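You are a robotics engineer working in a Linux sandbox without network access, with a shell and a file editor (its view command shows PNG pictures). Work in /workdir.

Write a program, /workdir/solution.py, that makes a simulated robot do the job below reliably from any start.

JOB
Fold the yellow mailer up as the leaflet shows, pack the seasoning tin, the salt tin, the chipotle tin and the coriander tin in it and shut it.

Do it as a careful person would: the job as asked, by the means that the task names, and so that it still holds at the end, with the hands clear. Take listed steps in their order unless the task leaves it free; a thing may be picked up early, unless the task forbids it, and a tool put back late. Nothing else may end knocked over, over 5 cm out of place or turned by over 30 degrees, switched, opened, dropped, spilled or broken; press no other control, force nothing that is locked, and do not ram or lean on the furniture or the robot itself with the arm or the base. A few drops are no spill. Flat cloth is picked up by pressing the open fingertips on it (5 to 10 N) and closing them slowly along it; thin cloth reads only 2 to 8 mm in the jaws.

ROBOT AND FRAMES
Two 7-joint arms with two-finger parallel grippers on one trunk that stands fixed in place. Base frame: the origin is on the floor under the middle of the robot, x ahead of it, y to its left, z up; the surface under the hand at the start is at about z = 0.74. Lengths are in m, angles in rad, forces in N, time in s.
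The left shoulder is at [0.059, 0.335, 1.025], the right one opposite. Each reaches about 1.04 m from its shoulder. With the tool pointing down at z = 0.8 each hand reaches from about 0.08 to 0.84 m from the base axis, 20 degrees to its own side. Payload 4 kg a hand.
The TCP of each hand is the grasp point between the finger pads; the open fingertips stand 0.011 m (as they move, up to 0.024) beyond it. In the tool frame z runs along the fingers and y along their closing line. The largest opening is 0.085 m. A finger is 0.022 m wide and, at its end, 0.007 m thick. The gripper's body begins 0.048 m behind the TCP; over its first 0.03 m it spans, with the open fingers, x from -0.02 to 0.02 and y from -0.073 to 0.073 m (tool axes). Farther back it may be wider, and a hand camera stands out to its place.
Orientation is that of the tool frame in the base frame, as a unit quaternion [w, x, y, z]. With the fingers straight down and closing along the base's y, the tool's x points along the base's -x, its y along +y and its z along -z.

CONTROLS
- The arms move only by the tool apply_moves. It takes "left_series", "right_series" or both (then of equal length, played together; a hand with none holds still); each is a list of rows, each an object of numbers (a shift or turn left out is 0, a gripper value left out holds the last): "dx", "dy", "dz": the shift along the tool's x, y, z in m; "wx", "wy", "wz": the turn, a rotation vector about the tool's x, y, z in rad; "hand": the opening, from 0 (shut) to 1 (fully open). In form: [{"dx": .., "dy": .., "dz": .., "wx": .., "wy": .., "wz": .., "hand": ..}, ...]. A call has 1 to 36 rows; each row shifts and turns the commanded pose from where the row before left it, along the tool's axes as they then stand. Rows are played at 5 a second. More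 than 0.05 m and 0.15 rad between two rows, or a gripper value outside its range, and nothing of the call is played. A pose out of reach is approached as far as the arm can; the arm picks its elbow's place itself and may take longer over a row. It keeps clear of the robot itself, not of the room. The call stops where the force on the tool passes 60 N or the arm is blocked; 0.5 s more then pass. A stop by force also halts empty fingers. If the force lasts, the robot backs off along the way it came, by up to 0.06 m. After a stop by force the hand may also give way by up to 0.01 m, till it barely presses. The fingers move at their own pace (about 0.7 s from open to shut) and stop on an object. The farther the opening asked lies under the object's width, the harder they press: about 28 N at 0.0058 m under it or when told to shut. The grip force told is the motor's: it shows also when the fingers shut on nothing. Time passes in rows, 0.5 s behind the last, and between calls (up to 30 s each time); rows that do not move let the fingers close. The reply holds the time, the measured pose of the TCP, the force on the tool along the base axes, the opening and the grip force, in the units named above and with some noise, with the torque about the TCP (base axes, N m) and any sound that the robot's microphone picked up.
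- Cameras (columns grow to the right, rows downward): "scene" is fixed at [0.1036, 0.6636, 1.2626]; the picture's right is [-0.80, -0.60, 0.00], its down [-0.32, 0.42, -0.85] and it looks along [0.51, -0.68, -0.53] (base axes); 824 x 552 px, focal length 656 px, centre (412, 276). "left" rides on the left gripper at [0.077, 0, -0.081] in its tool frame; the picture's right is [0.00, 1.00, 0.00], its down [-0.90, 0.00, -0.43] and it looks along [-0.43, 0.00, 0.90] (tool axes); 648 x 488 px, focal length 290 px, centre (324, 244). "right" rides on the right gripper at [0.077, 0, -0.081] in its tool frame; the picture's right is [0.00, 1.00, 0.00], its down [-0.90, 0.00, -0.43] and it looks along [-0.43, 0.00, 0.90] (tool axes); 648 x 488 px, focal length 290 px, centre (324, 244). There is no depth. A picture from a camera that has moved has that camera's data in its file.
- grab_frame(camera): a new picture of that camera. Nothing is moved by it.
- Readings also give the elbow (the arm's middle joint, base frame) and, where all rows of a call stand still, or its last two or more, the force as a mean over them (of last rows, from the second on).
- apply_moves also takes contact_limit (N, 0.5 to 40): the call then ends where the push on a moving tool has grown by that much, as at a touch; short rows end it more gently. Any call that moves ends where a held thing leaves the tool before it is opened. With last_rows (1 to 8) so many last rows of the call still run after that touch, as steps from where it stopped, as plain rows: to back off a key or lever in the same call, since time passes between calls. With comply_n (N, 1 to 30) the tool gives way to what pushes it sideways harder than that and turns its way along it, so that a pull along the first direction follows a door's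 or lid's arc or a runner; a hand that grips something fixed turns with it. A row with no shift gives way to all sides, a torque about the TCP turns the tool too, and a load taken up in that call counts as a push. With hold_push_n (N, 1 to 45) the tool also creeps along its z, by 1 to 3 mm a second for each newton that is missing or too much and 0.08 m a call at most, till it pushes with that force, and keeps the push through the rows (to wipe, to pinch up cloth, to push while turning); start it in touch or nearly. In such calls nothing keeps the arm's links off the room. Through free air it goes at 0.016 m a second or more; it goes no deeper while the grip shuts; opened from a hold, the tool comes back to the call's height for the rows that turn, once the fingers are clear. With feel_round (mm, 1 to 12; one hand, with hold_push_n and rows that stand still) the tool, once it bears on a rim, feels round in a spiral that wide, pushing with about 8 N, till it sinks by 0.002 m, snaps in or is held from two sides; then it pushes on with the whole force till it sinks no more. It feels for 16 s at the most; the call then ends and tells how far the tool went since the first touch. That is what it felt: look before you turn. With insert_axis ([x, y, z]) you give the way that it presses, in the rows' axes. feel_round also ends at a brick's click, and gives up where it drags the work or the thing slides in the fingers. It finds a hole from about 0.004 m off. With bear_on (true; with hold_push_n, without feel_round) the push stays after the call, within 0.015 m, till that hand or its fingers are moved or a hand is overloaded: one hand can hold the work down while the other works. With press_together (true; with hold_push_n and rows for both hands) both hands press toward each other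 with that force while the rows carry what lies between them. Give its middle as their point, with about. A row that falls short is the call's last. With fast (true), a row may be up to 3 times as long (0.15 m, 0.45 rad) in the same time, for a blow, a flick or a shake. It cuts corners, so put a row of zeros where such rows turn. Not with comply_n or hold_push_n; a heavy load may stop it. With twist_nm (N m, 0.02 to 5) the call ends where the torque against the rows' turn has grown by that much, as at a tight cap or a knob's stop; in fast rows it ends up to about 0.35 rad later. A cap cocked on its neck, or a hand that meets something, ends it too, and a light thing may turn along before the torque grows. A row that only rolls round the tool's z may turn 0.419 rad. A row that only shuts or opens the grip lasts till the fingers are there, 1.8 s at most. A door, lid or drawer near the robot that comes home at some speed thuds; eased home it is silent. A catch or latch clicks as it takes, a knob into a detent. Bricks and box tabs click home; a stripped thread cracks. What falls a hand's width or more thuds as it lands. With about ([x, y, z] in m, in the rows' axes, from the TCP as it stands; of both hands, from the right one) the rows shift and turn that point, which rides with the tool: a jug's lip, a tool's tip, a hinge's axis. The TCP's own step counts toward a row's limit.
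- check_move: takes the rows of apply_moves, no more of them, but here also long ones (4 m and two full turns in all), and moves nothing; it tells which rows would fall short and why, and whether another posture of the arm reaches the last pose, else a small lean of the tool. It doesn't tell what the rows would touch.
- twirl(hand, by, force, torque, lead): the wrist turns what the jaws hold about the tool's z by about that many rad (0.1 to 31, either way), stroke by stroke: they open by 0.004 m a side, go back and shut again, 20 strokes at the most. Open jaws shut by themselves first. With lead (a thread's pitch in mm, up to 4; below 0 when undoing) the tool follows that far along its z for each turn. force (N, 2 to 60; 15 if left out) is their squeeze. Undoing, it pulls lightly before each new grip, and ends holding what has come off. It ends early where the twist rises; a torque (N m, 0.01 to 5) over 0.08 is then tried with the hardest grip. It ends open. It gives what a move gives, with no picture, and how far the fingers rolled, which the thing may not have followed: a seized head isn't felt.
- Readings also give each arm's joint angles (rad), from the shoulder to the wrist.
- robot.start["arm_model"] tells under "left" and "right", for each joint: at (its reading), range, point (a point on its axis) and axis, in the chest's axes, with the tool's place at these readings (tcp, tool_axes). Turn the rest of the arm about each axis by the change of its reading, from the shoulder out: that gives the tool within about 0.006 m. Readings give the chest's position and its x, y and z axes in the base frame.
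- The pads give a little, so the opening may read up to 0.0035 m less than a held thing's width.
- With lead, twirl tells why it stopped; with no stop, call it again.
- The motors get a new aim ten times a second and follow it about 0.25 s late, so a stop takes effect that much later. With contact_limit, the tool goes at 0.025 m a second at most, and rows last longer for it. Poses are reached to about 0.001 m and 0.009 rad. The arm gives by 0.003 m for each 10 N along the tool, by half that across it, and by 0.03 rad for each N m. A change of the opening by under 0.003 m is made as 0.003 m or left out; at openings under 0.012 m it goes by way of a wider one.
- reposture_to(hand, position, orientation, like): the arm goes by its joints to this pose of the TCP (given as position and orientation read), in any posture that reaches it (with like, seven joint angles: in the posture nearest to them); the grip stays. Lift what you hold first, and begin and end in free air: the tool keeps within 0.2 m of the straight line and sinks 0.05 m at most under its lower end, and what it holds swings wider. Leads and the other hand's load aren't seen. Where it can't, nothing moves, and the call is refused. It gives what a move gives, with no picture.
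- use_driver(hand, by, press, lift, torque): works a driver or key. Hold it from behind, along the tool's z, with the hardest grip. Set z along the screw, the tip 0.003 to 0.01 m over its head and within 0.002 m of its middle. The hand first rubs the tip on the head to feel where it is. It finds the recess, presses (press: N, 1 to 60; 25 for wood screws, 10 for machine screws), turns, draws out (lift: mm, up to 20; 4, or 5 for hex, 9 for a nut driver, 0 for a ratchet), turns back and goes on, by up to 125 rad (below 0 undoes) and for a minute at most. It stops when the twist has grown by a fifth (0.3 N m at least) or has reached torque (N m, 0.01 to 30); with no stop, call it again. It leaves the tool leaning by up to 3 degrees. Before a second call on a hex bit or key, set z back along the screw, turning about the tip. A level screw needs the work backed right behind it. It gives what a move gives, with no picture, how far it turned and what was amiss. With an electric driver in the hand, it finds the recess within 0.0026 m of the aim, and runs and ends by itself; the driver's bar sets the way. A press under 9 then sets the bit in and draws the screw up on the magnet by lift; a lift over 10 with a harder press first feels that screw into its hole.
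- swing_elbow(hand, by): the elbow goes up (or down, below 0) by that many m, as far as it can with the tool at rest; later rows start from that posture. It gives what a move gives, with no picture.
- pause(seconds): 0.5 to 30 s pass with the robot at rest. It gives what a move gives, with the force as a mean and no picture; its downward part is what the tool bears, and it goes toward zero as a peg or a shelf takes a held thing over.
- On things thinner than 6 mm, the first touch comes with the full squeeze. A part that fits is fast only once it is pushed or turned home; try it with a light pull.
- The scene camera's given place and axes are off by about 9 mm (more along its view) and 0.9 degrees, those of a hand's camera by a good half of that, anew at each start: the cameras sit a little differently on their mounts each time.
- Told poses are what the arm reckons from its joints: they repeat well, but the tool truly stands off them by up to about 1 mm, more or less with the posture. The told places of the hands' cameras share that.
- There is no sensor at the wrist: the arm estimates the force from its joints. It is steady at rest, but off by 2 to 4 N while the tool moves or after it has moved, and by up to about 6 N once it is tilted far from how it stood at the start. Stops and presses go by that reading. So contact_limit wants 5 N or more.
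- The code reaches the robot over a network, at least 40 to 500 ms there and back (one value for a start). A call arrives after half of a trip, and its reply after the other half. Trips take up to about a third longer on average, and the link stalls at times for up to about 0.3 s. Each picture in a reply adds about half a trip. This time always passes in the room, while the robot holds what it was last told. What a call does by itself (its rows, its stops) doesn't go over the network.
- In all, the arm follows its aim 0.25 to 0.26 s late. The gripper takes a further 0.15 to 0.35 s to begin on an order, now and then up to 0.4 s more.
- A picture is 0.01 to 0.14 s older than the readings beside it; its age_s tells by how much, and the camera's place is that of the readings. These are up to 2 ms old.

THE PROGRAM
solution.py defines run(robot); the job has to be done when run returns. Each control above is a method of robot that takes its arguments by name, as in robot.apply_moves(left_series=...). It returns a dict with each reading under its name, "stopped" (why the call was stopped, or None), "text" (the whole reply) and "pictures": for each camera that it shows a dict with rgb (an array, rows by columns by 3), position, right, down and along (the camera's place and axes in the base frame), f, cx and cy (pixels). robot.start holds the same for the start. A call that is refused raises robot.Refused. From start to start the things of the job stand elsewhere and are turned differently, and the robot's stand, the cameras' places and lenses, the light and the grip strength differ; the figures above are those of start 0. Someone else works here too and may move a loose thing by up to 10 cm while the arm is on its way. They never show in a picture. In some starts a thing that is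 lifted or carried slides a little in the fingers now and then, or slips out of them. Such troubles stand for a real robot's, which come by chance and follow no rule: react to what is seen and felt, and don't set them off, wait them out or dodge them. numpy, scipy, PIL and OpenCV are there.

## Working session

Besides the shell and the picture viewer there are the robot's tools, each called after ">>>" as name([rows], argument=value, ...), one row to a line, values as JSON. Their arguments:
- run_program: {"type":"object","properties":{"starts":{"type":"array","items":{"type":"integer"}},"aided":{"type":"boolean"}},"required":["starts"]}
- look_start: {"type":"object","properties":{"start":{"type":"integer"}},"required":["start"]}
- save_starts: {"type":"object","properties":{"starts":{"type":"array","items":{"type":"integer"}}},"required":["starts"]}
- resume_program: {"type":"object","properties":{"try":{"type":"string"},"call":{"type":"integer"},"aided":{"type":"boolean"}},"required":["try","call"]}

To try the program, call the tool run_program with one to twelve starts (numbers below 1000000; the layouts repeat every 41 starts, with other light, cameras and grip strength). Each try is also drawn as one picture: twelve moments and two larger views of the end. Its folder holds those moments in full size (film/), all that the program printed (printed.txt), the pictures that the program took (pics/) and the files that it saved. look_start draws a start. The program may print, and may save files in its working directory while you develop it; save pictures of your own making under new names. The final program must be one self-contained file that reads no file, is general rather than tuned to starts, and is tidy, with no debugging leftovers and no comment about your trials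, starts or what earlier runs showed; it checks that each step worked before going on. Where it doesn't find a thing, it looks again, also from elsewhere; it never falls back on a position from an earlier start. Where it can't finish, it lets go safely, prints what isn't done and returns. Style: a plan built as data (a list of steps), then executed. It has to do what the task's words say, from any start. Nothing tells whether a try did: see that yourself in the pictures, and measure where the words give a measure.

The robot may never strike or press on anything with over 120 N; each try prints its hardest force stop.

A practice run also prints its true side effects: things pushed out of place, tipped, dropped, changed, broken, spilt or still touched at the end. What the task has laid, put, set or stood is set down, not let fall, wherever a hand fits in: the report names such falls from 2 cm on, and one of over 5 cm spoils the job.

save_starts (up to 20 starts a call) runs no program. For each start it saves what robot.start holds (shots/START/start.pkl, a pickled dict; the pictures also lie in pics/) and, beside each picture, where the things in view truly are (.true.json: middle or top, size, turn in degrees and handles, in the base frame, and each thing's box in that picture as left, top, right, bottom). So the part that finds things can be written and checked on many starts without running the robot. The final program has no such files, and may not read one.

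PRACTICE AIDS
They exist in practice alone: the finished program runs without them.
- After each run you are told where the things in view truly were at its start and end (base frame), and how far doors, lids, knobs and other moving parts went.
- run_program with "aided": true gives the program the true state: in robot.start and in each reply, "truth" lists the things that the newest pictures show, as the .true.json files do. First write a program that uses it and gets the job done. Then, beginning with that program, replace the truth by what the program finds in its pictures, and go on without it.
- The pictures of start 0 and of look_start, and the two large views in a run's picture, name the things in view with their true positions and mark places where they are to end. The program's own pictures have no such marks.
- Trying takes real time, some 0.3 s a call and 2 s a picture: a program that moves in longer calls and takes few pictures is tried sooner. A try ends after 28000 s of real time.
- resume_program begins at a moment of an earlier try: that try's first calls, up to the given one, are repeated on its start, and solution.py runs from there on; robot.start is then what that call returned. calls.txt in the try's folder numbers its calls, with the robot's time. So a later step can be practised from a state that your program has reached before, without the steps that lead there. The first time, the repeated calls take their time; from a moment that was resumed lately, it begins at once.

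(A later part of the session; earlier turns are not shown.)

```bash
cd /workdir && cat src/a_geo.py src/b_arms.py
```

```text
"""Folds a flat mailer into a box, packs four tins in it and shuts it.

Lengths are in mm and angles in degrees. The world frame has X to the robot's right, Y ahead and Z up from
the table. The mailer's frame has its origin under the middle of the floor and Y toward the lid. A side is
+1 (right) or -1 (left); hand poses are written for the right hand and mirrored for the left.
"""
import re
from collections import namedtuple
from functools import partial

import cv2
import numpy as np
from scipy.optimize import least_squares
from scipy.spatial.transform import Rotation

RIGHT, LEFT = 1, -1
SIDES = (RIGHT, LEFT)
NAME = {RIGHT: "right", LEFT: "left"}


class Trouble(Exception):
    """A step did not go as planned."""


# ---------------------------------------------------------------- geometry

def vec(*values):
    return np.array(values, float)


def rotation(rotvec):
    return Rotation.from_rotvec(rotvec).as_matrix()


def rotvec(matrix):
    return Rotation.from_matrix(matrix).as_rotvec()


def rot_x(angle):
    return rotation([np.radians(angle), 0, 0])


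def rot_y(angle):
    return rotation([0, np.radians(angle), 0])


def rot_z(angle):
    return rotation([0, 0, np.radians(angle)])


def unit(angle):
    return vec(np.cos(np.radians(angle)), np.sin(np.radians(angle)))


def wrap(angle, period=360):
    return (angle + period / 2) % period - period / 2


def rectangle(x0, x1, y0, y1):
    return [(x0, y0), (x1, y0), (x1, y1), (x0, y1)]


BASE_TO_WORLD = rot_z(90)
TABLE = vec(0, 0, 740)


def to_world(position):
    return BASE_TO_WORLD @ (1000 * np.asarray(position, float)) - TABLE


# ---------------------------------------------------------------- the mailer and the tins

BOARD = 2.8
HALF_DEPTH = 51.4
Panel = namedtuple("Panel", "parent hinge outward outline")


def part(name, side):
    return f"{NAME[side]} {name}"


def both(name):
    return [part(name, side) for side in SIDES]


def make_panels():
    """The blank's convex panels as they lie flat, each hinged to its parent."""
    flap = [(73, 208.9), (73, 245), (68, 256), (58, 260)]
    ear = [(84.9, 54), (128, 54), (132, 58), (132, 92), (107, 106), (84.9, 106)]
    wing = [(77.2, 112), (89, 115), (101, 122), (111, 131), (119, 141), (125, 153), (125, 178), (92, 201), (77.2, 204)]
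    inner = [(153.2, -49), (209.5, -46), (209.5, 46), (153.2, 49)]
    table = [("floor", None, None, None, rectangle(-88.3, 88.3, -51.4, 51.4)),
             ("front", "floor", (0, -51.4), (0, -1), rectangle(-85, 85, -109.5, -51.4)),
             ("back", "floor", (0, 51.4), (0, 1), rectangle(-85, 85, 51.4, 109.2)),
             ("lid", "back", (0, 109.2), (0, 1), rectangle(-77.2, 77.2, 109.2, 208.9)),
             ("flap", "lid", (0, 208.9), (0, 1), flap + [(-x, y) for x, y in flap[::-1]])]
    for side in SIDES:
        for name, parent, outline in (("back ear", "back", ear),
                                      ("front ear", "front", [(x, -y) for x, y in ear]),
                                      ("wing", "lid", wing),
                                      ("outer", "floor", rectangle(88.3, 146.3, -52.5, 52.5)),
                                      ("top", part("outer", side), rectangle(146.3, 153.2, -49, 49)),
                                      ("inner", part("top", side), inner)):
            table.append((part(name, side), parent, (side * outline[0][0], 0), (side, 0),
                          [(side * x, y) for x, y in outline]))
    panels = {}
    for name, parent, hinge, outward, outline in table:
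        outline = np.array(outline, float)
        if cv2.contourArea(outline.astype(np.float32), oriented=True) < 0:
            outline = outline[::-1]
        panels[name] = Panel(parent, hinge, outward, outline)
    return panels


PANELS = make_panels()
TINS = {"seasoning": (34, 70), "chipotle": (34, 70), "salt": (32, 60), "coriander": (32, 60)}
TIN_HEIGHT = 18


def fold(angles):
    """Rotation and shift that carry each panel from the flat blank to its place at these crease angles."""
    frames = {"floor": (np.eye(3), np.zeros(3))}
    for name, panel in PANELS.items():
        if panel.parent:
            axes, shift = frames[panel.parent]
            if angles.get(name):
                turn = rotation(np.radians(angles[name]) * vec(panel.outward[1], -panel.outward[0], 0))
                hinge = vec(*panel.hinge, BOARD / 2)
                axes, shift = axes @ turn, shift + axes @ (hinge - turn @ hinge)
            frames[name] = (axes, shift)
    return frames


def spot(angles, name, x, y):
    """Where the blank's point (x, y) on a panel gets to."""
    axes, shift = fold(angles)[name]
    return axes @ vec(x, y, BOARD / 2) + shift


def place_points(place, points):
    """Points of a frame that stands at place = (X, Y, yaw), in the world."""
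    return points @ rot_z(place[2]).T + vec(place[0], place[1], 0)




# ---------------------------------------------------------------- the arms

Pose = namedtuple("Pose", "tip axes gap")
FULL_GAP = 85
DOWN = np.diag([-1.0, 1.0, -1.0])
ELBOW_HIGH = [-0.6, 0.4, -0.9, 1.9, 0.0, 0.9, 2.6]
ELBOW_WIDE = [-0.8, 0.9, -1.6, 1.9, 0.8, 1.2, 1.9]


def tool(side, yaw, azimuth=0, lean=0):
    """Fingers down. Yaw 0 has the camera inward, 90 in front. Azimuth 0 leans the hand outward, 90 ahead."""
    if side == LEFT:
        yaw, azimuth = 180 - yaw, 180 - azimuth
    return rot_z(azimuth) @ rot_y(lean) @ rot_z(yaw - azimuth) @ DOWN


def pose(side, x, y, z, yaw=0, azimuth=0, lean=0, gap=0):
    return Pose(vec(side * x, y, z), tool(side, yaw, azimuth, lean), gap)


def attitude(side, axes):
    """The tool's lean (a rotation vector) and its yaw, counted within the wrist's range, in radians."""
    _, _, z, w = Rotation.from_matrix(axes @ DOWN).as_quat()
    middle = -50 if side == RIGHT else 230
    yaw = middle + wrap(np.degrees(2 * np.arctan2(z, w)) - middle)
    return vec(*rotvec(axes @ DOWN @ rot_z(-yaw))[:2], np.radians(yaw))


def shifted(p, x=0, y=0, z=0):
    return p._replace(tip=p.tip + vec(x, y, z))


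def drawn_back(p, distance):
    return p._replace(tip=p.tip - distance * p.axes[:, 2])


def fingertips(gap):
    """From the TCP to the middle between the fingertips, in the tool's axes."""
    return vec(0, 0, np.sqrt(57.5 ** 2 - (gap / 2 - 5.7) ** 2) - 33)


def tcp(p):
    return p.tip - p.axes @ fingertips(p.gap)


class Arms:
    """Moves the fingertips through poses in the world and keeps the newest readings."""

    def __init__(self, robot):
        self.robot = robot
        self.reply = robot.start
        self.clicks = 0
        self.aim = {side: self.measured(side) for side in SIDES}

    def call(self, control, **arguments):
        reply = getattr(self.robot, control)(**arguments)
        self.clicks += reply["text"].count("click")
        if "left_position" in reply:
            self.reply = reply
        return reply

    def measured(self, side):
        reading = lambda name: self.reply[f"{NAME[side]}_{name}"]
        axes = BASE_TO_WORLD @ Rotation.from_quat(np.roll(reading("orientation"), -1)).as_matrix()
        gap = min(1000 * reading("finger_gap"), FULL_GAP)
        return Pose(to_world(reading("position")) + axes @ fingertips(gap), axes, gap)

    def force(self, side):
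        return BASE_TO_WORLD @ vec(*self.reply[f"{NAME[side]}_force"])

    def adopt(self, side):
        """Takes the measured pose for the commanded one: after a stop, and in free air against drift."""
        now, gap = self.measured(side), self.aim[side].gap
        self.aim[side] = Pose(tcp(now) + now.axes @ fingertips(gap), now.axes, gap)

    def wait(self, seconds):
        self.call("pause", seconds=seconds)

    def divide(self, paths, step, ramp):
        """The paths as rows of poses no farther apart than step."""
        rows, last = [], {side: self.aim[side] for side in paths}
        for goals in zip(*paths.values()):
            goals = dict(zip(paths, goals))
            turns = {side: attitude(side, goals[side].axes) - attitude(side, last[side].axes) for side in paths}
            length = max(max(np.linalg.norm(tcp(goals[side]) - tcp(last[side])) / step,
                             np.linalg.norm(turns[side]) / 0.12) for side in paths)
            count = max(1, int(np.ceil(length - 1e-6)))
            for share in np.arange(1, count + 1) / count:
                row = {}
                for side, goal in goals.items():
                    start = last[side]
                    *lean, yaw = attitude(side, start.axes) + share * turns[side]
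                    axes = rotation([*lean, 0]) @ rotation([0, 0, yaw]) @ DOWN
                    gap = start.gap + share * (goal.gap - start.gap) if ramp else goal.gap
                    row[side] = Pose(tcp(start) + share * (tcp(goal) - tcp(start)) + axes @ fingertips(gap), axes, gap)
                rows.append(row)
            last = goals
        return rows

    def series(self, side, rows):
        series, last = [], self.aim[side]
        for row in rows:
            goal = row[side]
            shift = last.axes.T @ (tcp(goal) - tcp(last)) / 1000
            values = [*shift, *rotvec(last.axes.T @ goal.axes), np.clip(goal.gap / FULL_GAP, 0, 1)]
            series.append(dict(zip(("dx", "dy", "dz", "wx", "wy", "wz", "hand"), map(float, values))))
            last = goal
        return series

    def move(self, paths, step=40, ramp=False, **options):
        """Plays paths = {side: poses}. Returns whether a touch that the options asked for ended them."""
        rows = self.divide(paths, step, ramp)
        while rows:
            played = rows[:36]
            reply = self.call("apply_moves", **options,
                              **{f"{NAME[side]}_series": self.series(side, played) for side in paths})
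            stop = reply["stopped"]
            if stop:
                number = re.search(r"stopped in row (\d+)", reply["text"])
                played = played[:max(1, int(number.group(1)))] if number else played
            self.aim.update(played[-1])
            rows = rows[len(played):]
            missed = [side for side in paths if np.linalg.norm(tcp(self.measured(side)) - tcp(self.aim[side])) > 6]
            short = "out of reach" in reply["text"]
            if stop or short:
                for side in paths:
                    self.adopt(side)
            if stop and "held thing" in stop:
                rows = self.divide({side: [played[-1][side]] for side in paths}, step, ramp) + rows
            elif stop and "as was asked" in stop:
                return True
            elif stop or (short and missed):
                raise Trouble(stop or "a pose is out of reach")
        return False

    def reaches(self, side, poses):
        rows = self.divide({side: poses}, 100, False)
        rows = rows[::-1][::1 + len(rows) // 36][::-1]
        return "short" not in self.call("check_move", **{f"{NAME[side]}_series": self.series(side, rows)})["text"]

    def joints(self, side):
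        return vec(*self.reply[f"{NAME[side]}_joint angles"])

    def reposture(self, side, goal, like=ELBOW_HIGH):
        """Goes to a pose in free air by the joints, into the posture nearest to the given one."""
        position = BASE_TO_WORLD.T @ (tcp(goal) + TABLE) / 1000
        orientation = np.roll(Rotation.from_matrix(BASE_TO_WORLD.T @ goal.axes).as_quat(), 1)
        try:
            self.call("reposture_to", hand=NAME[side], position=position.tolist(),
                      orientation=orientation.tolist(), like=like)
        except self.robot.Refused:
            return False
        self.adopt(side)
        return True
```

```bash
cd /workdir && cat src/c_eyes.py
```

```text
# ---------------------------------------------------------------- pictures

def disc(radius):
    return cv2.getStructuringElement(cv2.MORPH_ELLIPSE, (2 * radius + 1, 2 * radius + 1))


def wood_colour(pictures):
    """The table's colour in one camera: the commonest one that is warm but not yellow."""
    pixels = np.vstack([picture["rgb"][::4, ::4].reshape(-1, 3) for picture in pictures]) + 1.0
    shares = pixels / pixels[:, :1]
    warm = (shares[:, 2] > 0.42) & (shares[:, 2] < 0.82) & (pixels[:, 0] > 70)
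    return np.median(shares[warm], axis=0) * np.median(pixels[warm, 0])


class Shot:
    """A hand camera's picture, sorted by colour relative to the table's."""

    def __init__(self, picture, side, wood, mount_error):
        self.side = side
        self.told_place = to_world(picture["position"])
        self.told_axes = BASE_TO_WORLD @ np.column_stack([picture[axis] for axis in ("right", "down", "along")])
        self.focal, self.centre = picture["f"], vec(picture["cx"], picture["cy"]) - 0.5
        self.mount(mount_error)
        rgb = cv2.GaussianBlur(picture["rgb"].astype(np.float32), (0, 0), 0.7) / wood.astype(np.float32)
        red, green, blue = np.moveaxis(rgb + 0.02, 2, 0)
        warm, cool = np.log(red / green), np.log(blue / green)
        plain = (abs(warm) < 0.12) & (cool > -0.33) & (cool < 0.12) & (green > 0.4)
        exposure = np.median(green[plain]) if plain.mean() > 0.03 else 1.0
        light = green / exposure
        self.yellow = ((green - blue) / exposure).astype(np.float32)
        self.wood = plain & (light > 0.45)
        self.board = (cool < -0.7) & (warm > -0.15) & (warm < 0.45) & (light > 0.2)
        dark = (rgb.max(axis=2) < 0.33 * exposure) & ~self.board
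        self.hidden = cv2.dilate(cv2.morphologyEx(dark.astype(np.uint8), cv2.MORPH_OPEN, disc(5)), disc(3))
        self.label = (cool > 0.08) & (abs(warm) < 0.3) & (light > 0.85)
        self.lids = {"seasoning": (warm > 0.8) & (red > 0.25 * exposure),
                     "salt": (warm < -0.4) & (cool < -0.3) & (light > 0.2),
                     "coriander": (warm < -0.4) & (cool > 0.35) & (light > 0.15),
                     "chipotle": (warm > 0.12) & (warm < 0.7) & (light > 0.12) & (light < 0.72)}

    def mount(self, error):
        self.place = self.told_place + self.told_axes @ error[:3]
        self.axes = self.told_axes @ rotation(np.radians(error[3:]))

    def project(self, points):
        local = (points - self.place) @ self.axes
        return self.centre + self.focal * local[..., :2] / np.maximum(local[..., 2:], 1e-3)

    def rays(self, pixels):
        return np.column_stack([(pixels - self.centre) / self.focal, np.ones(len(pixels))]) @ self.axes.T

    @staticmethod
    def read(image, pixels, outside=0):
        """The image's values at a two-dimensional array of pixel places."""
        pixels = np.clip(pixels, -100, 5000).astype(np.float32)
        return cv2.remap(image.astype(np.float32), pixels, None, cv2.INTER_LINEAR, borderValue=outside)


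def grid(xs, ys, height):
    x, y = np.meshgrid(xs, ys)
    return np.dstack([x, y, np.full(x.shape, float(height))])


def overlay(shots, points, *layers):
    """Each layer of the pictures at a grid of points, averaged over the pictures in which a point shows."""
    sums, count = [0] * len(layers), 0
    for shot in shots:
        pixels = shot.project(points)
        shown = 1 - shot.read(shot.hidden, pixels, outside=1)
        count = count + shown
        sums = [total + shown * shot.read(layer(shot), pixels) for total, layer in zip(sums, layers)]
    return [total / np.maximum(count, 1) for total in sums]


# ---------------------------------------------------------------- finding the mailer

Rim = namedtuple("Rim", "panel point outward cut")
PANEL_NAMES = list(PANELS)


def panel_edges(name):
    """Each edge of a panel: its ends, its outward normal, and whether it is cut rather than creased."""
    outline = PANELS[name].outline
    creases = [(vec(*p.hinge), vec(*p.outward)) for key, p in PANELS.items() if p.parent and name in (key, p.parent)]
    for start, end in zip(outline, np.roll(outline, -1, axis=0)):
        normal = vec(end[1] - start[1], start[0] - end[0]) / np.linalg.norm(end - start)
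        creased = any(abs((start - at) @ out) + abs((end - at) @ out) < 1 for at, out in creases)
        along_ears = name in ("front", "back") and normal[1] == 0
        yield start, end, normal, not (creased or along_ears)


def make_rim(spacing=5):
    samples = []
    for index, name in enumerate(PANELS):
        for start, end, normal, cut in panel_edges(name):
            count = max(1, int(np.linalg.norm(end - start) / spacing))
            samples += [(index, start + (end - start) * (i + 0.5) / count, normal, cut) for i in range(count)]
    return Rim(*map(np.array, zip(*samples)))


def make_slabs():
    """Each panel as planes (normal, offset) that bound it, and which of these are cut edges."""
    slabs = []
    for name in PANELS:
        planes = [(0, 0, 1, BOARD, False), (0, 0, -1, 0, False)]
        planes += [(*normal, 0, normal @ start, cut) for start, _, normal, cut in panel_edges(name)]
        planes = np.array(planes, float)
        slabs.append((planes[:, :3], planes[:, 3], planes[:, 4] > 0))
    return slabs


RIM, SLABS = make_rim(), make_slabs()


def world_frames(place, angles):
    turn = rot_z(place[2])
    frames = fold(angles)
    axes = np.array([turn @ frames[name][0] for name in PANELS])
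    return axes, place_points(place, np.array([frames[name][1] for name in PANELS]))


def cast(frames, origin, rays):
    """For each ray the panel whose yellow it meets first, or -1 for a cut edge or nothing."""
    nearest, met = np.full(len(rays), np.inf), np.full(len(rays), -1)
    for index, (axes, shift, (normals, offsets, cut)) in enumerate(zip(*frames, SLABS)):
        rate = rays @ (axes @ normals.T) + 1e-12
        reach = (offsets - normals @ (axes.T @ (origin - shift))) / rate
        entries = np.where(rate < 0, reach, -np.inf)
        entry = entries.max(axis=1)
        hit = (entry < np.where(rate > 0, reach, np.inf).min(axis=1)) & (entry > 0) & (entry < nearest)
        nearest[hit] = entry[hit]
        met[hit] = np.where(cut[entries[hit].argmax(axis=1)], -1, index)
    return met


def carry(frames, panel, points):
    return np.einsum("nij,nj->ni", frames[0][panel], points) + frames[1][panel]


Match = namedtuple("Match", "panel point normal pixel found")


def match_rim(shot, frames, window, chosen=slice(None), overlaps=False):
    """Where the yellow should end in a picture, and the nearest places within a window where it does.
    With overlaps, a change of shade also counts where one panel stands in front of another."""
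    panel, point, outward, _ = (column[chosen] for column in RIM)
    facing = np.einsum("ni,ni->n", frames[0][:, :, 2], shot.place - frames[1]) > BOARD / 2
    point = np.column_stack([point, BOARD * facing[panel]])
    flat = np.zeros((len(panel), 1))
    pixel, beyond, along = (shot.project(carry(frames, panel, point + step)) for step in (
        0, np.hstack([outward, flat]), np.hstack([-outward[:, 1:], outward[:, :1], flat])))
    normal = (along - pixel)[:, ::-1] * (1, -1)
    normal *= np.sign(np.einsum("ni,ni->n", normal, beyond - pixel))[:, None]
    normal /= np.linalg.norm(normal, axis=1, keepdims=True) + 1e-9
    keep = shot.read(shot.hidden, pixel[None], outside=1)[0] < 0.5
    keep &= ((pixel > 8) & (pixel < 2 * shot.centre - 8)).all(axis=1)
    keep &= (carry(frames, panel, point) - shot.place) @ shot.axes[:, 2] > 110
    keep[keep] = cast(frames, shot.place, shot.rays((pixel - 2.5 * normal)[keep])) == panel[keep]
    overlap = np.zeros(len(keep), bool)
    if overlaps:
        behind = cast(frames, shot.place, shot.rays((pixel + 4 * normal)[keep]))
        overlap[keep] = (behind >= 0) & (behind != panel[keep]) & RIM.cut[chosen][keep]
    keep[keep] = overlap[keep] | (cast(frames, shot.place, shot.rays((pixel + 1.2 * normal)[keep])) < 0)
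    panel, point, normal, pixel, overlap = (column[keep] for column in (panel, point, normal, pixel, overlap))
    if not len(panel):
        return Match(panel, point, normal, pixel, np.zeros(0, bool))
    offsets = np.arange(-window - 2, window + 2.01, 0.5)
    profile = shot.read(shot.yellow, pixel[:, None] + offsets[:, None] * normal[:, None])
    drop = profile[:, :-4] - profile[:, 4:]
    drop[overlap] = 2 * abs(drop[overlap])
    offsets = offsets[2:-2]
    peaks = (drop[:, 1:-1] >= drop[:, :-2]) & (drop[:, 1:-1] >= drop[:, 2:])
    peaks &= (drop[:, 1:-1] > 0.22 * profile[:, 1:-5]) & (drop[:, 1:-1] > 0.05) & (profile[:, 1:-5] > 0.14)
    best = 1 + (peaks * np.sqrt(abs(drop[:, 1:-1])) * np.exp(-(offsets[1:-1] / window) ** 2)).argmax(axis=1)
    before, peak, after = (drop[np.arange(len(best)), best + i] for i in (-1, 0, 1))
    offset = offsets[best] + np.clip(0.25 * (after - before) / (2 * peak - before - after + 1e-9), -0.5, 0.5)
    return Match(panel, point, normal, pixel + offset[:, None] * normal, peaks.any(axis=1))


def search_place(shots, angles, xs, ys, yaws):
    """The place on a grid at which the mailer covers the most yellow and the least bare table."""
    middles = np.array([panel.outline.mean(axis=0) for panel in PANELS.values()])
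    panel = RIM.panel[::7]
    inset = 0.85 * RIM.point[::7] + 0.15 * middles[panel]
    points = carry(world_frames((0, 0, 0), angles), panel, np.column_stack([inset, np.full(len(panel), BOARD)]))
    places = grid(xs, ys, 0).reshape(-1, 1, 3)
    weights = [shot.board.astype(np.float32) - shot.wood for shot in shots]
    scores = np.array([sum(shot.read(weight, shot.project(places + points @ rot_z(yaw).T)).sum(axis=1)
                           for shot, weight in zip(shots, weights)) for yaw in yaws])
    turn, spot_index = np.unravel_index(scores.argmax(), scores.shape)
    return vec(*places[spot_index, 0, :2], yaws[turn])


def span(middle, reach, step):
    return middle + np.arange(-reach, reach + step / 2, step)


def find_place(shots, angles, around, reach, turn):
    for distance, step, angle, angle_step in ((reach, 20, turn, 10), (25, 5, 10, 2.5)):
        around = search_place(shots, angles, span(around[0], distance, step), span(around[1], distance, step),
                              span(around[2], angle, angle_step))
    return around


def fit_mailer(shots, place, angles, free=(), windows=(10, 5, 2.5), chosen=slice(None), errors=None):
    """Refines the place and the free creases on the yellow's edges; also the cameras' mounts, if given."""
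    def unpack(x):
        if errors is not None:
            for side, error in zip(SIDES, x[-12:].reshape(2, 6)):
                errors[side] = error
            for shot in shots:
                shot.mount(errors[shot.side])
        return x[:3], {**angles, **dict(zip(free, x[3:]))}

    def misfit(x, matches):
        frames = world_frames(*unpack(x))
        gaps = [np.einsum("ni,ni->n", shot.project(carry(frames, m.panel, m.point)) - m.pixel, m.normal)[m.found]
                for shot, m in zip(shots, matches)]
        return np.concatenate(gaps + [(x - first) / leeway])

    first = vec(*place, *(angles.get(name, 0) for name in free))
    leeway = vec(3, 3, 1, *[12] * len(free))
    if errors is not None:
        first = np.concatenate([first, errors[RIGHT], errors[LEFT]])
        leeway = np.concatenate([10 * leeway, 2 * [10, 10, 10, 2, 2, 2]])
    x = first
    for window in windows:
        frames = world_frames(*unpack(x))
        matches = [match_rim(shot, frames, window, chosen) for shot in shots]
        x = least_squares(misfit, x, args=(matches,), loss="cauchy", f_scale=window / 4, max_nfev=12, xtol=1e-5).x
    return unpack(x)


def agreement(shots, place, angles, chosen=slice(None), window=2.0, overlaps=False):
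    """How many of the expected edge points are found in the pictures, and how many are expected."""
    frames = world_frames(place, angles)
    found = np.concatenate([match_rim(shot, frames, window, chosen, overlaps).found for shot in shots])
    return int(found.sum()), len(found)


def carried_by(name):
    names = [name]
    for other, panel in PANELS.items():
        if panel.parent in names:
            names.append(other)
    return np.isin(RIM.panel, [PANEL_NAMES.index(other) for other in names])


def merit(shots, place, angles, name):
    """How well the pictures bear out the edges of a panel and of all that it carries."""
    found, expected = agreement(shots, place, angles, carried_by(name), 3.0, True)
    return found - 0.3 * expected


def scan_crease(shots, place, angles, name, low, high):
    """The angle of a crease that fits the pictures best, or else the one nearest to that expected."""
    return max(np.arange(low, high + 1, 2.5 if name in ("back", "lid") else 5),
               key=lambda angle: merit(shots, place, {**angles, name: angle}, name) - 0.04 * abs(angle - angles.get(name, 0)))


# ---------------------------------------------------------------- finding the tins and the free table

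Tin = namedtuple("Tin", "place score")


def tin_pattern(name, yaw, cell):
    """What a tin's top looks like: coloured ends round a white label, and neither outside."""
    width, length = TINS[name]
    steps = span(0, cell * round(48 / cell), cell)
    across, along = np.moveaxis(abs(grid(steps, steps, 0) @ rot_z(yaw))[..., :2], 2, 0)
    inside = lambda w, l: np.clip(np.minimum(w / 2 - across, l / 2 - along) / cell + 0.5, 0, 1)
    top, label = inside(width, length), inside(width - 4, 0.65 * length)
    ends, ring = top - label, inside(width + 12, length + 12) - top
    ends, label, ring = (area / area.sum() for area in (ends, label, ring))
    return np.float32(ends - 0.5 * ring - 0.7 * label), np.float32(label - 0.5 * ring - 0.7 * ends)


def search_tin(shots, name, xs, ys, yaws, height):
    colour, white = overlay(shots, grid(xs, ys, height), lambda shot: shot.lids[name], lambda shot: shot.label)
    best = Tin(None, -1)
    for yaw in yaws:
        responses = [cv2.filter2D(np.float32(layer), -1, pattern, borderType=cv2.BORDER_CONSTANT)
                     for layer, pattern in zip((colour, white), tin_pattern(name, yaw, xs[1] - xs[0]))]
        scores = np.sqrt(np.maximum(responses[0], 0) * np.maximum(responses[1], 0))
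        row, column = np.unravel_index(scores.argmax(), scores.shape)
        if scores[row, column] > best.score:
            best = Tin(vec(xs[column], ys[row], yaw), scores[row, column])
    return best


def find_tin(shots, name, around, reach, height=TIN_HEIGHT):
    """The place of a tin whose top is at this height, or None."""
    x, y, yaw = search_tin(shots, name, span(around[0], reach[0] + 45, 3), span(around[1], reach[1] + 45, 3),
                           span(0, 90, 12), height).place
    tin = search_tin(shots, name, span(x, 55, 1), span(y, 55, 1), span(yaw, 10, 1.25), height)
    return tin.place if tin.score > 0.45 else None


class TableMap:
    """The free table top as a raster, with its front edge and the foot of whatever stands at the back."""
    CELL = 5
    XS, YS = span(0, 700, CELL), span(550, 500, CELL)

    def __init__(self, shots, covered):
        wood, = overlay(shots, grid(self.XS, self.YS, 0), lambda shot: shot.wood)
        covered = cv2.dilate(covered, disc(3))
        bare = (covered == 0) & (abs(self.XS) < 500)
        rows = (wood ** 2 * bare).sum(axis=1) / bare.sum(axis=1)
        self.edge = self.YS[1 + (rows[3:90] - rows[:87]).argmax()]
        free = np.uint8((wood > 0.45) | (covered > 0)) * np.uint8(self.YS[:, None] > self.edge)
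        free = cv2.morphologyEx(cv2.morphologyEx(free, cv2.MORPH_CLOSE, disc(2)), cv2.MORPH_OPEN, disc(4))
        _, labels, stats, _ = cv2.connectedComponentsWithStats(free)
        self.free = np.uint8(labels == 1 + stats[1:, cv2.CC_STAT_AREA].argmax())
        blocked = (self.free == 0) & (self.YS[:, None] > self.edge + 300)
        self.back = self.YS[blocked[:, abs(self.XS) < 150].any(axis=1)].min(initial=self.YS[-1])
        self.to_blocked = self.distances(np.uint8(blocked))
        self.to_rim = self.distances(1 - self.free)

    @classmethod
    def distances(cls, mask):
        return cls.CELL * cv2.distanceTransform(1 - mask, cv2.DIST_L2, 5)

    @classmethod
    def cells(cls, points):
        cells = np.round((np.asarray(points)[..., :2] - (cls.XS[0], cls.YS[0])) / cls.CELL).astype(np.int32)
        return np.clip(cells, 0, (len(cls.XS) - 1, len(cls.YS) - 1)).astype(np.int32)

    @classmethod
    def value(cls, raster, points):
        cells = cls.cells(points)
        return raster[cells[..., 1], cells[..., 0]]

    @classmethod
    def cover(cls, polygons):
        mask = np.zeros((len(cls.YS), len(cls.XS)), np.uint8)
        for polygon in polygons:
            cv2.fillConvexPoly(mask, cls.cells(polygon), 1)
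        return mask


def lay(place, outline):
    return place_points(place, np.column_stack([outline, np.zeros(len(outline))]))[:, :2]


def blank_outlines(place):
    return [lay(place, panel.outline) for panel in PANELS.values()]


def tin_outline(name, place, margin=0):
    x, y = vec(*TINS[name]) / 2 + margin
    return lay(place, rectangle(-x, x, -y, y))
```

```bash
cd /workdir && cat src/d_job.py src/e_prepare.py
```

```text
# ---------------------------------------------------------------- what is known, and moves in the mailer's frame

def rest_pose(side):
    return pose(side, 200, -20, 190, 78, 0, 18)


def touch(angles, name, x, y, axes, off=0):
    """The pose in which the shut fingertips touch a panel's outer face at the blank's point (x, y)."""
    normal = -fold(angles)[name][0][:, 2]
    across, along = abs(axes.T @ normal)[:2]
    stand_off = BOARD / 2 + 9 * across + 4.5 * along + 2 * np.hypot(across, along) + off
    return Pose(spot(angles, name, x, y) + normal * stand_off, axes, 0)


class Job:
    def __init__(self, robot):
        self.arms = Arms(robot)
        self.wood = {}
        self.mount_errors = {side: np.zeros(6) for side in SIDES}
        self.table = None
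        self.place = None
        self.angles = {}
        self.rolled = set()
        self.presses = 0
        self.tins = {}
        self.packed = set()

    def angle(self, name):
        return self.angles.get(name, 0)

    def picture(self, side):
        return self.arms.call("grab_frame", camera=NAME[side])["pictures"][NAME[side]]

    def shots(self, sides=SIDES):
        for side in SIDES:
            if self.arms.aim[side].tip[2] > 35:
                self.arms.adopt(side)
        return [Shot(self.picture(side), side, self.wood[side], self.mount_errors[side]) for side in sides]

    def look(self, scans=(), sides=SIDES):
        """Measures the mailer anew; scans = {crease: (low, high)} are searched over their whole range.
        Returns how far the mailer had moved."""
        shots, scans = self.shots(sides), dict(scans)
        known = ~np.any([carried_by(name) for name in scans] + [RIM.panel < 0], axis=0)

        def share(place):
            found, expected = agreement(shots, place, self.angles, known, 3.0)
            return found / (expected + 10)

        place = fit_mailer(shots, self.place, self.angles, chosen=known)[0]
        if share(place) < 0.55:
            elsewhere = find_place(shots, self.angles, self.place, 120, 40)
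            place = max(place, fit_mailer(shots, elsewhere, self.angles, chosen=known)[0], key=share)
        if share(place) < 0.3:
            raise Trouble("the mailer is not seen as it should be")
        angles = dict(self.angles)
        for name, (low, high) in scans.items():
            angles[name] = scan_crease(shots, place, angles, name, low, high)
        before = self.place
        free = [name for name in angles if name in scans or name in ("front", "back")]
        self.place, self.angles = fit_mailer(shots, place, angles, free, (5, 3, 2))
        return np.linalg.norm(self.place[:2] - before[:2]) + 2 * abs(wrap(self.place[2] - before[2]))

    def measure(self, side, crease, low, high):
        """Measures one crease from close by, while the mailer is held in its place."""
        self.angles[crease] = scan_crease(self.shots([side]), self.place, self.angles, crease, low, high)
        return self.angles[crease]

    def check_unmoved(self, side):
        if self.look(sides=[side]) > 25:
            raise Trouble("the mailer has been moved")

    def in_mailer(self, p):
        turn = rot_z(-self.place[2])
        return Pose(turn @ (p.tip - vec(*self.place[:2], 0)), turn @ p.axes, p.gap)

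    def in_world(self, p):
        return Pose(place_points(self.place, p.tip), rot_z(self.place[2]) @ p.axes, p.gap)

    def aim(self, side):
        return self.in_mailer(self.arms.aim[side])

    def together(self, paths, step=40, **options):
        return self.arms.move({side: [self.in_world(p) for p in poses] for side, poses in paths.items()}, step, **options)

    def go(self, side, poses, step=40, **options):
        return self.together({side: poses}, step, **options)

    def lift(self, side, height, step=40):
        self.go(side, [shifted(self.aim(side), z=height)], step)

    def draw_back(self, side, distance):
        self.go(side, [drawn_back(self.aim(side), distance)])

    def set_gap(self, side, gap):
        self.go(side, [self.aim(side)._replace(gap=gap)] * 3)

    def rest(self, *sides):
        self.together({side: [rest_pose(side)] for side in sides or SIDES})
        for side in sides or SIDES:
            self.settle(side, ELBOW_HIGH)

    def settle(self, side, like):
        """Gives a resting arm a known posture, so that its elbow stays off the trunk and the room."""
        change = abs(self.arms.joints(side) - like).max()
        if change > 0.4:
            p = shifted(rest_pose(side), side * 80, 0, 110) if change > 1.3 else rest_pose(side)
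            self.go(side, [p])
            self.arms.reposture(side, self.in_world(p), like)
            self.go(side, [rest_pose(side)])

    def hold(self, side, p, depth, approach=()):
        """Presses the fingertips on flat board at the pose's x and y, where a last look shows it to be."""
        height = BOARD + 11 * abs(p.axes[2, 0]) + (p.gap / 2 + 6.5) * abs(p.axes[2, 1])
        p = p._replace(tip=vec(*p.tip[:2], height))
        self.go(side, [*approach] or [shifted(p, z=95)])
        self.check_unmoved(-side)
        self.go(side, [shifted(p, z=6)], 20)
        self.go(side, [shifted(p, z=-depth)], 8)
        if abs(self.in_mailer(self.arms.measured(side)).tip[2] - height) > 8:
            raise Trouble("the holding fingers did not land on the board")

    def get_clear(self):
        """Lets go and takes both hands up and aside."""
        for side in SIDES:
            width = self.arms.measured(side).gap
            if width > self.arms.aim[side].gap + 2:
                self.arms.move({side: [self.arms.aim[side]._replace(gap=min(width + 14, FULL_GAP))] * 3})
        for side in SIDES:
            p = self.arms.aim[side]
            if p.tip[2] < 200:
                p = drawn_back(p, 70)
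                self.arms.move({side: [p, shifted(p, z=max(0, 200 - p.tip[2]))]}, 15)
        for side in sorted(SIDES, key=lambda side: -side * self.arms.aim[side].tip[0]):
            goal = pose(side, 280, 420, 300, 80)
            self.arms.move({side: [self.arms.aim[side]._replace(tip=goal.tip)]})
            self.arms.reposture(side, goal)
        self.arms.move({side: [pose(side, 220, 420, 240, 78, 0, 18)] for side in SIDES})


# ---------------------------------------------------------------- looking round

SURVEY_VIEWS = [(220, 330, 320, 80), (340, 520, 320, 60), (260, 450, 300, 0), (220, 500, 280, -70), (200, 440, 200, 78, 0, 18)]
SPARE_VIEWS = [(330, 430, 280, -150), (420, 360, 320, 20), (200, 580, 320, 60)]


def search_table(job, shots, names):
    """Looks for these tins all over the table and notes the ones that are found."""
    for name in names:
        place = find_tin(shots, name, (0, 500), (600, 380))
        if place is not None:
            job.tins[name] = place


def survey(job):
    """Finds the blank, the tins and the free table, and calibrates the cameras on the blank's outline."""
    arms = job.arms
    arms.move({side: [Pose(vec(*arms.aim[side].tip[:2], 340), arms.aim[side].axes, 0)] for side in SIDES})
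    for side in sorted(SIDES, key=lambda side: -side * arms.aim[side].tip[0]):
        arms.reposture(side, pose(side, 220, 400, 330, 80))
    pictures = {side: [] for side in SIDES}
    for views in (SURVEY_VIEWS, SPARE_VIEWS):
        for view in views:
            arms.move({side: [pose(side, *view)] for side in SIDES})
            for side in SIDES:
                pictures[side].append(job.picture(side))
        job.wood = {side: wood_colour(pictures[side]) for side in SIDES}
        shots = [Shot(picture, side, job.wood[side], job.mount_errors[side]) for side in SIDES for picture in pictures[side]]
        place = find_place(shots[::2] + shots[5:6], {}, (0, 470, 0), 320, 180)
        place = fit_mailer(shots, place, {}, windows=(14, 8, 4, 2.5, 2.5), errors=job.mount_errors)[0]
        search_table(job, shots, TINS)
        found, expected = agreement(shots, place, {})
        if found > 0.7 * expected and len(job.tins) == len(TINS):
            job.place = place
            covered = blank_outlines(place) + [tin_outline(name, at, 10) for name, at in job.tins.items()]
            job.table = TableMap(shots, TableMap.cover(covered))
            return
    raise Trouble("the blank or a tin is not in sight")


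# ---------------------------------------------------------------- handling the tins

Grasp = namedtuple("Grasp", "side pose width room")
WORK_Y = 465
HUB = vec(0, 40, 0)
BLANK_RADIUS = 232
PACKING_LEAN = 5


def work_place(job, depth_needed):
    """Where the mailer is worked on, when it takes up so much of the table behind its floor's middle."""
    return vec(0, min(max(WORK_Y, job.table.edge + 135), job.table.back - depth_needed), 0)


def ready_pose(job, side):
    return pose(side, 270, work_place(job, 150)[1], 190, 60)


def get_ready(job):
    job.arms.move({side: [ready_pose(job, side)] for side in SIDES})


def within_reach(side, p):
    return 275 < np.linalg.norm(tcp(p) - 310 * p.axes[:, 2] - vec(side * 335, 59, 285)) < 700


def gap_to_tin(points, name, place):
    local = abs((points - vec(*place[:2], 0)) @ rot_z(place[2]))[:, :2] - vec(*TINS[name]) / 2
    return (np.linalg.norm(np.maximum(local, 0), axis=1) + np.minimum(local.max(axis=1), 0)).min()


def grasps(job, name, for_packing=False):
    """Ways to take a tin, the best first. Only some of them leave it fit to go into the mailer."""
    place = job.tins[name]
    side = RIGHT if place[0] > 0 else LEFT
    options = []
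    for quarter in (0, 2) if for_packing else range(4):
        width = TINS[name][quarter % 2]
        opening = min(width + 16, FULL_GAP - 2)
        for lean in (PACKING_LEAN,) if for_packing else (0, -12, 12, -22, 22):
            turn = rot_z(place[2] + 90 * quarter)
            p = Pose(vec(*place[:2], 4 + 0.1 * abs(lean)) + turn @ vec(0, -lean / 6, 0),
                     turn @ rot_x(lean) @ tool(RIGHT, 90), opening)
            yaw = np.degrees(attitude(side, p.axes)[2])
            if not (-150 < (yaw if side == RIGHT else 180 - yaw) < 60 and within_reach(side, p)):
                continue
            fingers = p.tip + vec(*[(x, s * (opening / 2 + y), 0) for x in (-11, 0, 11) for y in (0, 10) for s in SIDES]) @ p.axes.T
            body = p.tip + vec((100, 0, -120), (-55, 0, -120), (0, 75, -90), (0, -75, -90), (0, 0, -300)) @ p.axes.T
            room = min(8, (TableMap.value(job.table.to_blocked, body) + 0.2 * body[:, 2]).min() / 4 - 4,
                       *(gap_to_tin(fingers, other, at) for other, at in job.tins.items() if other != name))
            options.append((room - 0.1 * abs(lean) - 2 * (quarter % 2), Grasp(side, p, width, room)))
    return [grasp for _, grasp in sorted(options, key=lambda option: -option[0]) if grasp.room > 2 or not for_packing]


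def relocate_tin(job, name):
    """Looks for a lost tin from the places of the survey."""
    job.tins.pop(name, None)
    shots = []
    for view in SURVEY_VIEWS[::-1] + SPARE_VIEWS:
        job.arms.move({side: [pose(side, *view)] for side in SIDES})
        shots += job.shots()
        search_table(job, shots[-4:], [name])
        if name in job.tins:
            return get_ready(job)
    raise Trouble(f"the {name} tin is not in sight")


def holding(job, grasp):
    return job.arms.measured(grasp.side).gap > grasp.width - 5.5


def pick_up(job, name, for_packing):
    """Takes a tin off the table, looking at it on the way down. Returns the grasp, or None if it has moved."""
    arms, options = job.arms, grasps(job, name, for_packing)
    if not options:
        raise Trouble(f"the {name} tin is out of reach")
    side = options[0].side
    ready = ready_pose(job, side)
    way = lambda g: [g.pose._replace(tip=ready.tip), shifted(g.pose, z=110), g.pose]
    grasp = next((option for option in options if arms.reaches(side, way(option))), options[0])
    arms.move({side: way(grasp)[:2]})
    for height, reach in ((40, 120), (0, 40)):
        before, seen = job.tins[name], find_tin(job.shots([side]), name, job.tins[name], (reach, reach))
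        if seen is None:
            del job.tins[name]
        else:
            job.tins[name] = seen
        if seen is None or np.linalg.norm(seen[:2] - before[:2]) > 12 or abs(wrap(seen[2] - before[2], 180)) > 12:
            arms.move({side: [shifted(grasp.pose, z=130), ready]})
            return None
        turn = rot_z(wrap(seen[2] - before[2], 180))
        tip = turn @ (grasp.pose.tip - vec(*before[:2], 0)) + vec(*seen[:2], 0)
        grasp = grasp._replace(pose=Pose(tip, turn @ grasp.pose.axes, grasp.pose.gap))
        arms.move({side: [shifted(grasp.pose, z=height)]}, 12 if height == 0 else 30)
    if arms.measured(side).tip[2] > grasp.pose.tip[2] + 5:
        raise Trouble(f"a finger has landed on the {name} tin")
    grasp = grasp._replace(pose=grasp.pose._replace(gap=grasp.width - 8))
    arms.move({side: [grasp.pose]})
    arms.move({side: [shifted(grasp.pose, z=30)]}, 15)
    if not holding(job, grasp):
        raise Trouble(f"the {name} tin is not in the hand")
    return grasp


def take(job, name, for_packing):
    """Picks a tin up wherever it now lies. Returns None if it must first be put somewhere handier."""
    for _ in range(4):
        if name not in job.tins:
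            relocate_tin(job, name)
        if for_packing and not grasps(job, name, True):
            return None
        grasp = pick_up(job, name, for_packing)
        if grasp:
            return grasp
    raise Trouble(f"the {name} tin does not stay in its place")


def set_down(job, grasp, p):
    """Lowers the held tin until it stands, lets go and lifts the hand."""
    arms, side = job.arms, grasp.side
    arms.move({side: [shifted(p, z=14)]}, 25)
    held = holding(job, grasp)
    if held:
        arms.move({side: [shifted(p, z=-2)]}, 3, contact_limit=6)
    opened = arms.aim[side]._replace(gap=grasp.width + 6)
    arms.move({side: [opened] * 3})
    arms.move({side: [shifted(opened, z=25), shifted(opened, z=95)]}, 20)
    return held


def turning_hub(job):
    """Where the middle of the flat blank lies while it is turned."""
    return vec(0, min(work_place(job, 280)[1] + HUB[1], job.table.back - BLANK_RADIUS - 15), 0)


def distance_to_work(job):
    """For each cell of the table, how far it is from where the mailer and the hands have yet to go."""
    outlines = [rectangle(-255, 255, 0, 1100)]
    if not job.angles:
        shift = turning_hub(job) - place_points(job.place, HUB)
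        for share in np.linspace(0, 1, 12):
            outlines += blank_outlines(job.place + share * shift)
    return TableMap.distances(TableMap.cover(outlines))


def tins_in_the_way(job):
    distances = distance_to_work(job)
    return [name for name in TINS if name not in job.packed and (
        name not in job.tins or TableMap.value(distances, tin_outline(name, job.tins[name])).min() < 12)]


def free_spot(job, name, side):
    table = job.table
    cells = grid(table.XS, table.YS, 0)[..., :2]
    cost = np.linalg.norm(cells - (side * 330, work_place(job, 150)[1]), axis=2)
    margins = [distance_to_work(job) - 62, table.to_rim - 60, table.to_blocked - 110, cells[..., 1] - 380]
    margins += [np.linalg.norm(cells - at[:2], axis=2) - 100 for other, at in job.tins.items() if other != name]
    cost += 20 * sum(np.maximum(-margin, 0) for margin in margins) + 1e4 * (side * cells[..., 0] < 0)
    return cells.reshape(-1, 2)[cost.argmin()]


def put_aside(job, name):
    stand_aside(job, name, take(job, name, False))


def stand_aside(job, name, grasp):
    """Carries the held tin to a free spot and sets it down there."""
    side, goal = grasp.side, free_spot(job, name, grasp.side)
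    p = shifted(grasp.pose, *(goal - job.tins[name][:2]))
    job.arms.move({side: [shifted(p, z=job.arms.aim[side].tip[2] - p.tip[2])]}, 25)
    set_down(job, grasp, p)
    del job.tins[name]
    seen = find_tin(job.shots([side]), name, goal, (60, 60))
    job.arms.move({side: [ready_pose(job, side)]})
    if seen is None:
        raise Trouble(f"the {name} tin was lost on the way")
    job.tins[name] = seen


def clear_work_place(job):
    """Moves the tins that are in the way aside, those with the most room for the fingers first."""
    def room(name):
        return max([grasp.room for grasp in grasps(job, name)], default=-99) if name in job.tins else 99
    for _ in range(2 * len(TINS)):
        names = tins_in_the_way(job)
        if names:
            put_aside(job, max(names, key=room))


# ---------------------------------------------------------------- sliding the blank

def slide(job, hub, goal, turn, spread):
    """Drags the mailer under two fingers, so that its point hub gets to goal while it turns."""
    def finger(side, share, height):
        middle = start + share * (goal - start)
        return Pose(middle + rot_z(turn * (share - 0.5)) @ vec(side * spread, 0, height), tool(side, 80, 0, 18), 0)

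    start = place_points(job.place, hub)
    job.arms.move({side: [finger(side, 0, 110)] for side in SIDES})
    if job.look() > 25:
        return
    job.arms.move({side: [finger(side, 0, 12)] for side in SIDES}, 30)
    job.arms.move({side: [finger(side, 0, -5)] for side in SIDES}, 8)
    job.arms.move({side: [finger(side, share, -5) for share in np.linspace(0, 1, 7)[1:]] for side in SIDES}, 12)
    job.arms.move({side: [finger(side, 1, 12), shifted(finger(side, 1, 170), x=side * 60)] for side in SIDES}, 25)
    job.place = vec(*(goal - rot_z(job.place[2] + turn) @ hub)[:2], wrap(job.place[2] + turn))
    job.look()


def lies_at(job, goal, leeway=1):
    off = abs(job.place - goal)
    return off[0] < 15 * leeway and off[1] < 8 * leeway and abs(wrap(job.place[2])) < 3 * leeway


def square_up(job):
    """Brings the flat blank in front of the robot, with the lid away from it."""
    goal = work_place(job, 280)
    get_ready(job)
    job.look()
    for _ in range(12):
        turn = wrap(-job.place[2])
        if lies_at(job, goal) or tins_in_the_way(job):
            break
        if abs(turn) < 10:
            slide(job, HUB, goal + HUB, turn, 90)
        elif np.linalg.norm(turning_hub(job) - place_points(job.place, HUB)) > 40:
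            slide(job, HUB, turning_hub(job), 0, 90)
        else:
            slide(job, HUB, turning_hub(job), np.clip(turn, -65, 65), 90)


def bring_back(job):
    """Slides the half-made mailer by its flat side walls to where the hands have the most room."""
    goal = work_place(job, 150)
    for _ in range(3):
        if not lies_at(job, goal, 2):
            slide(job, np.zeros(3), goal, wrap(-job.place[2]), 135)
    job.rest()
```

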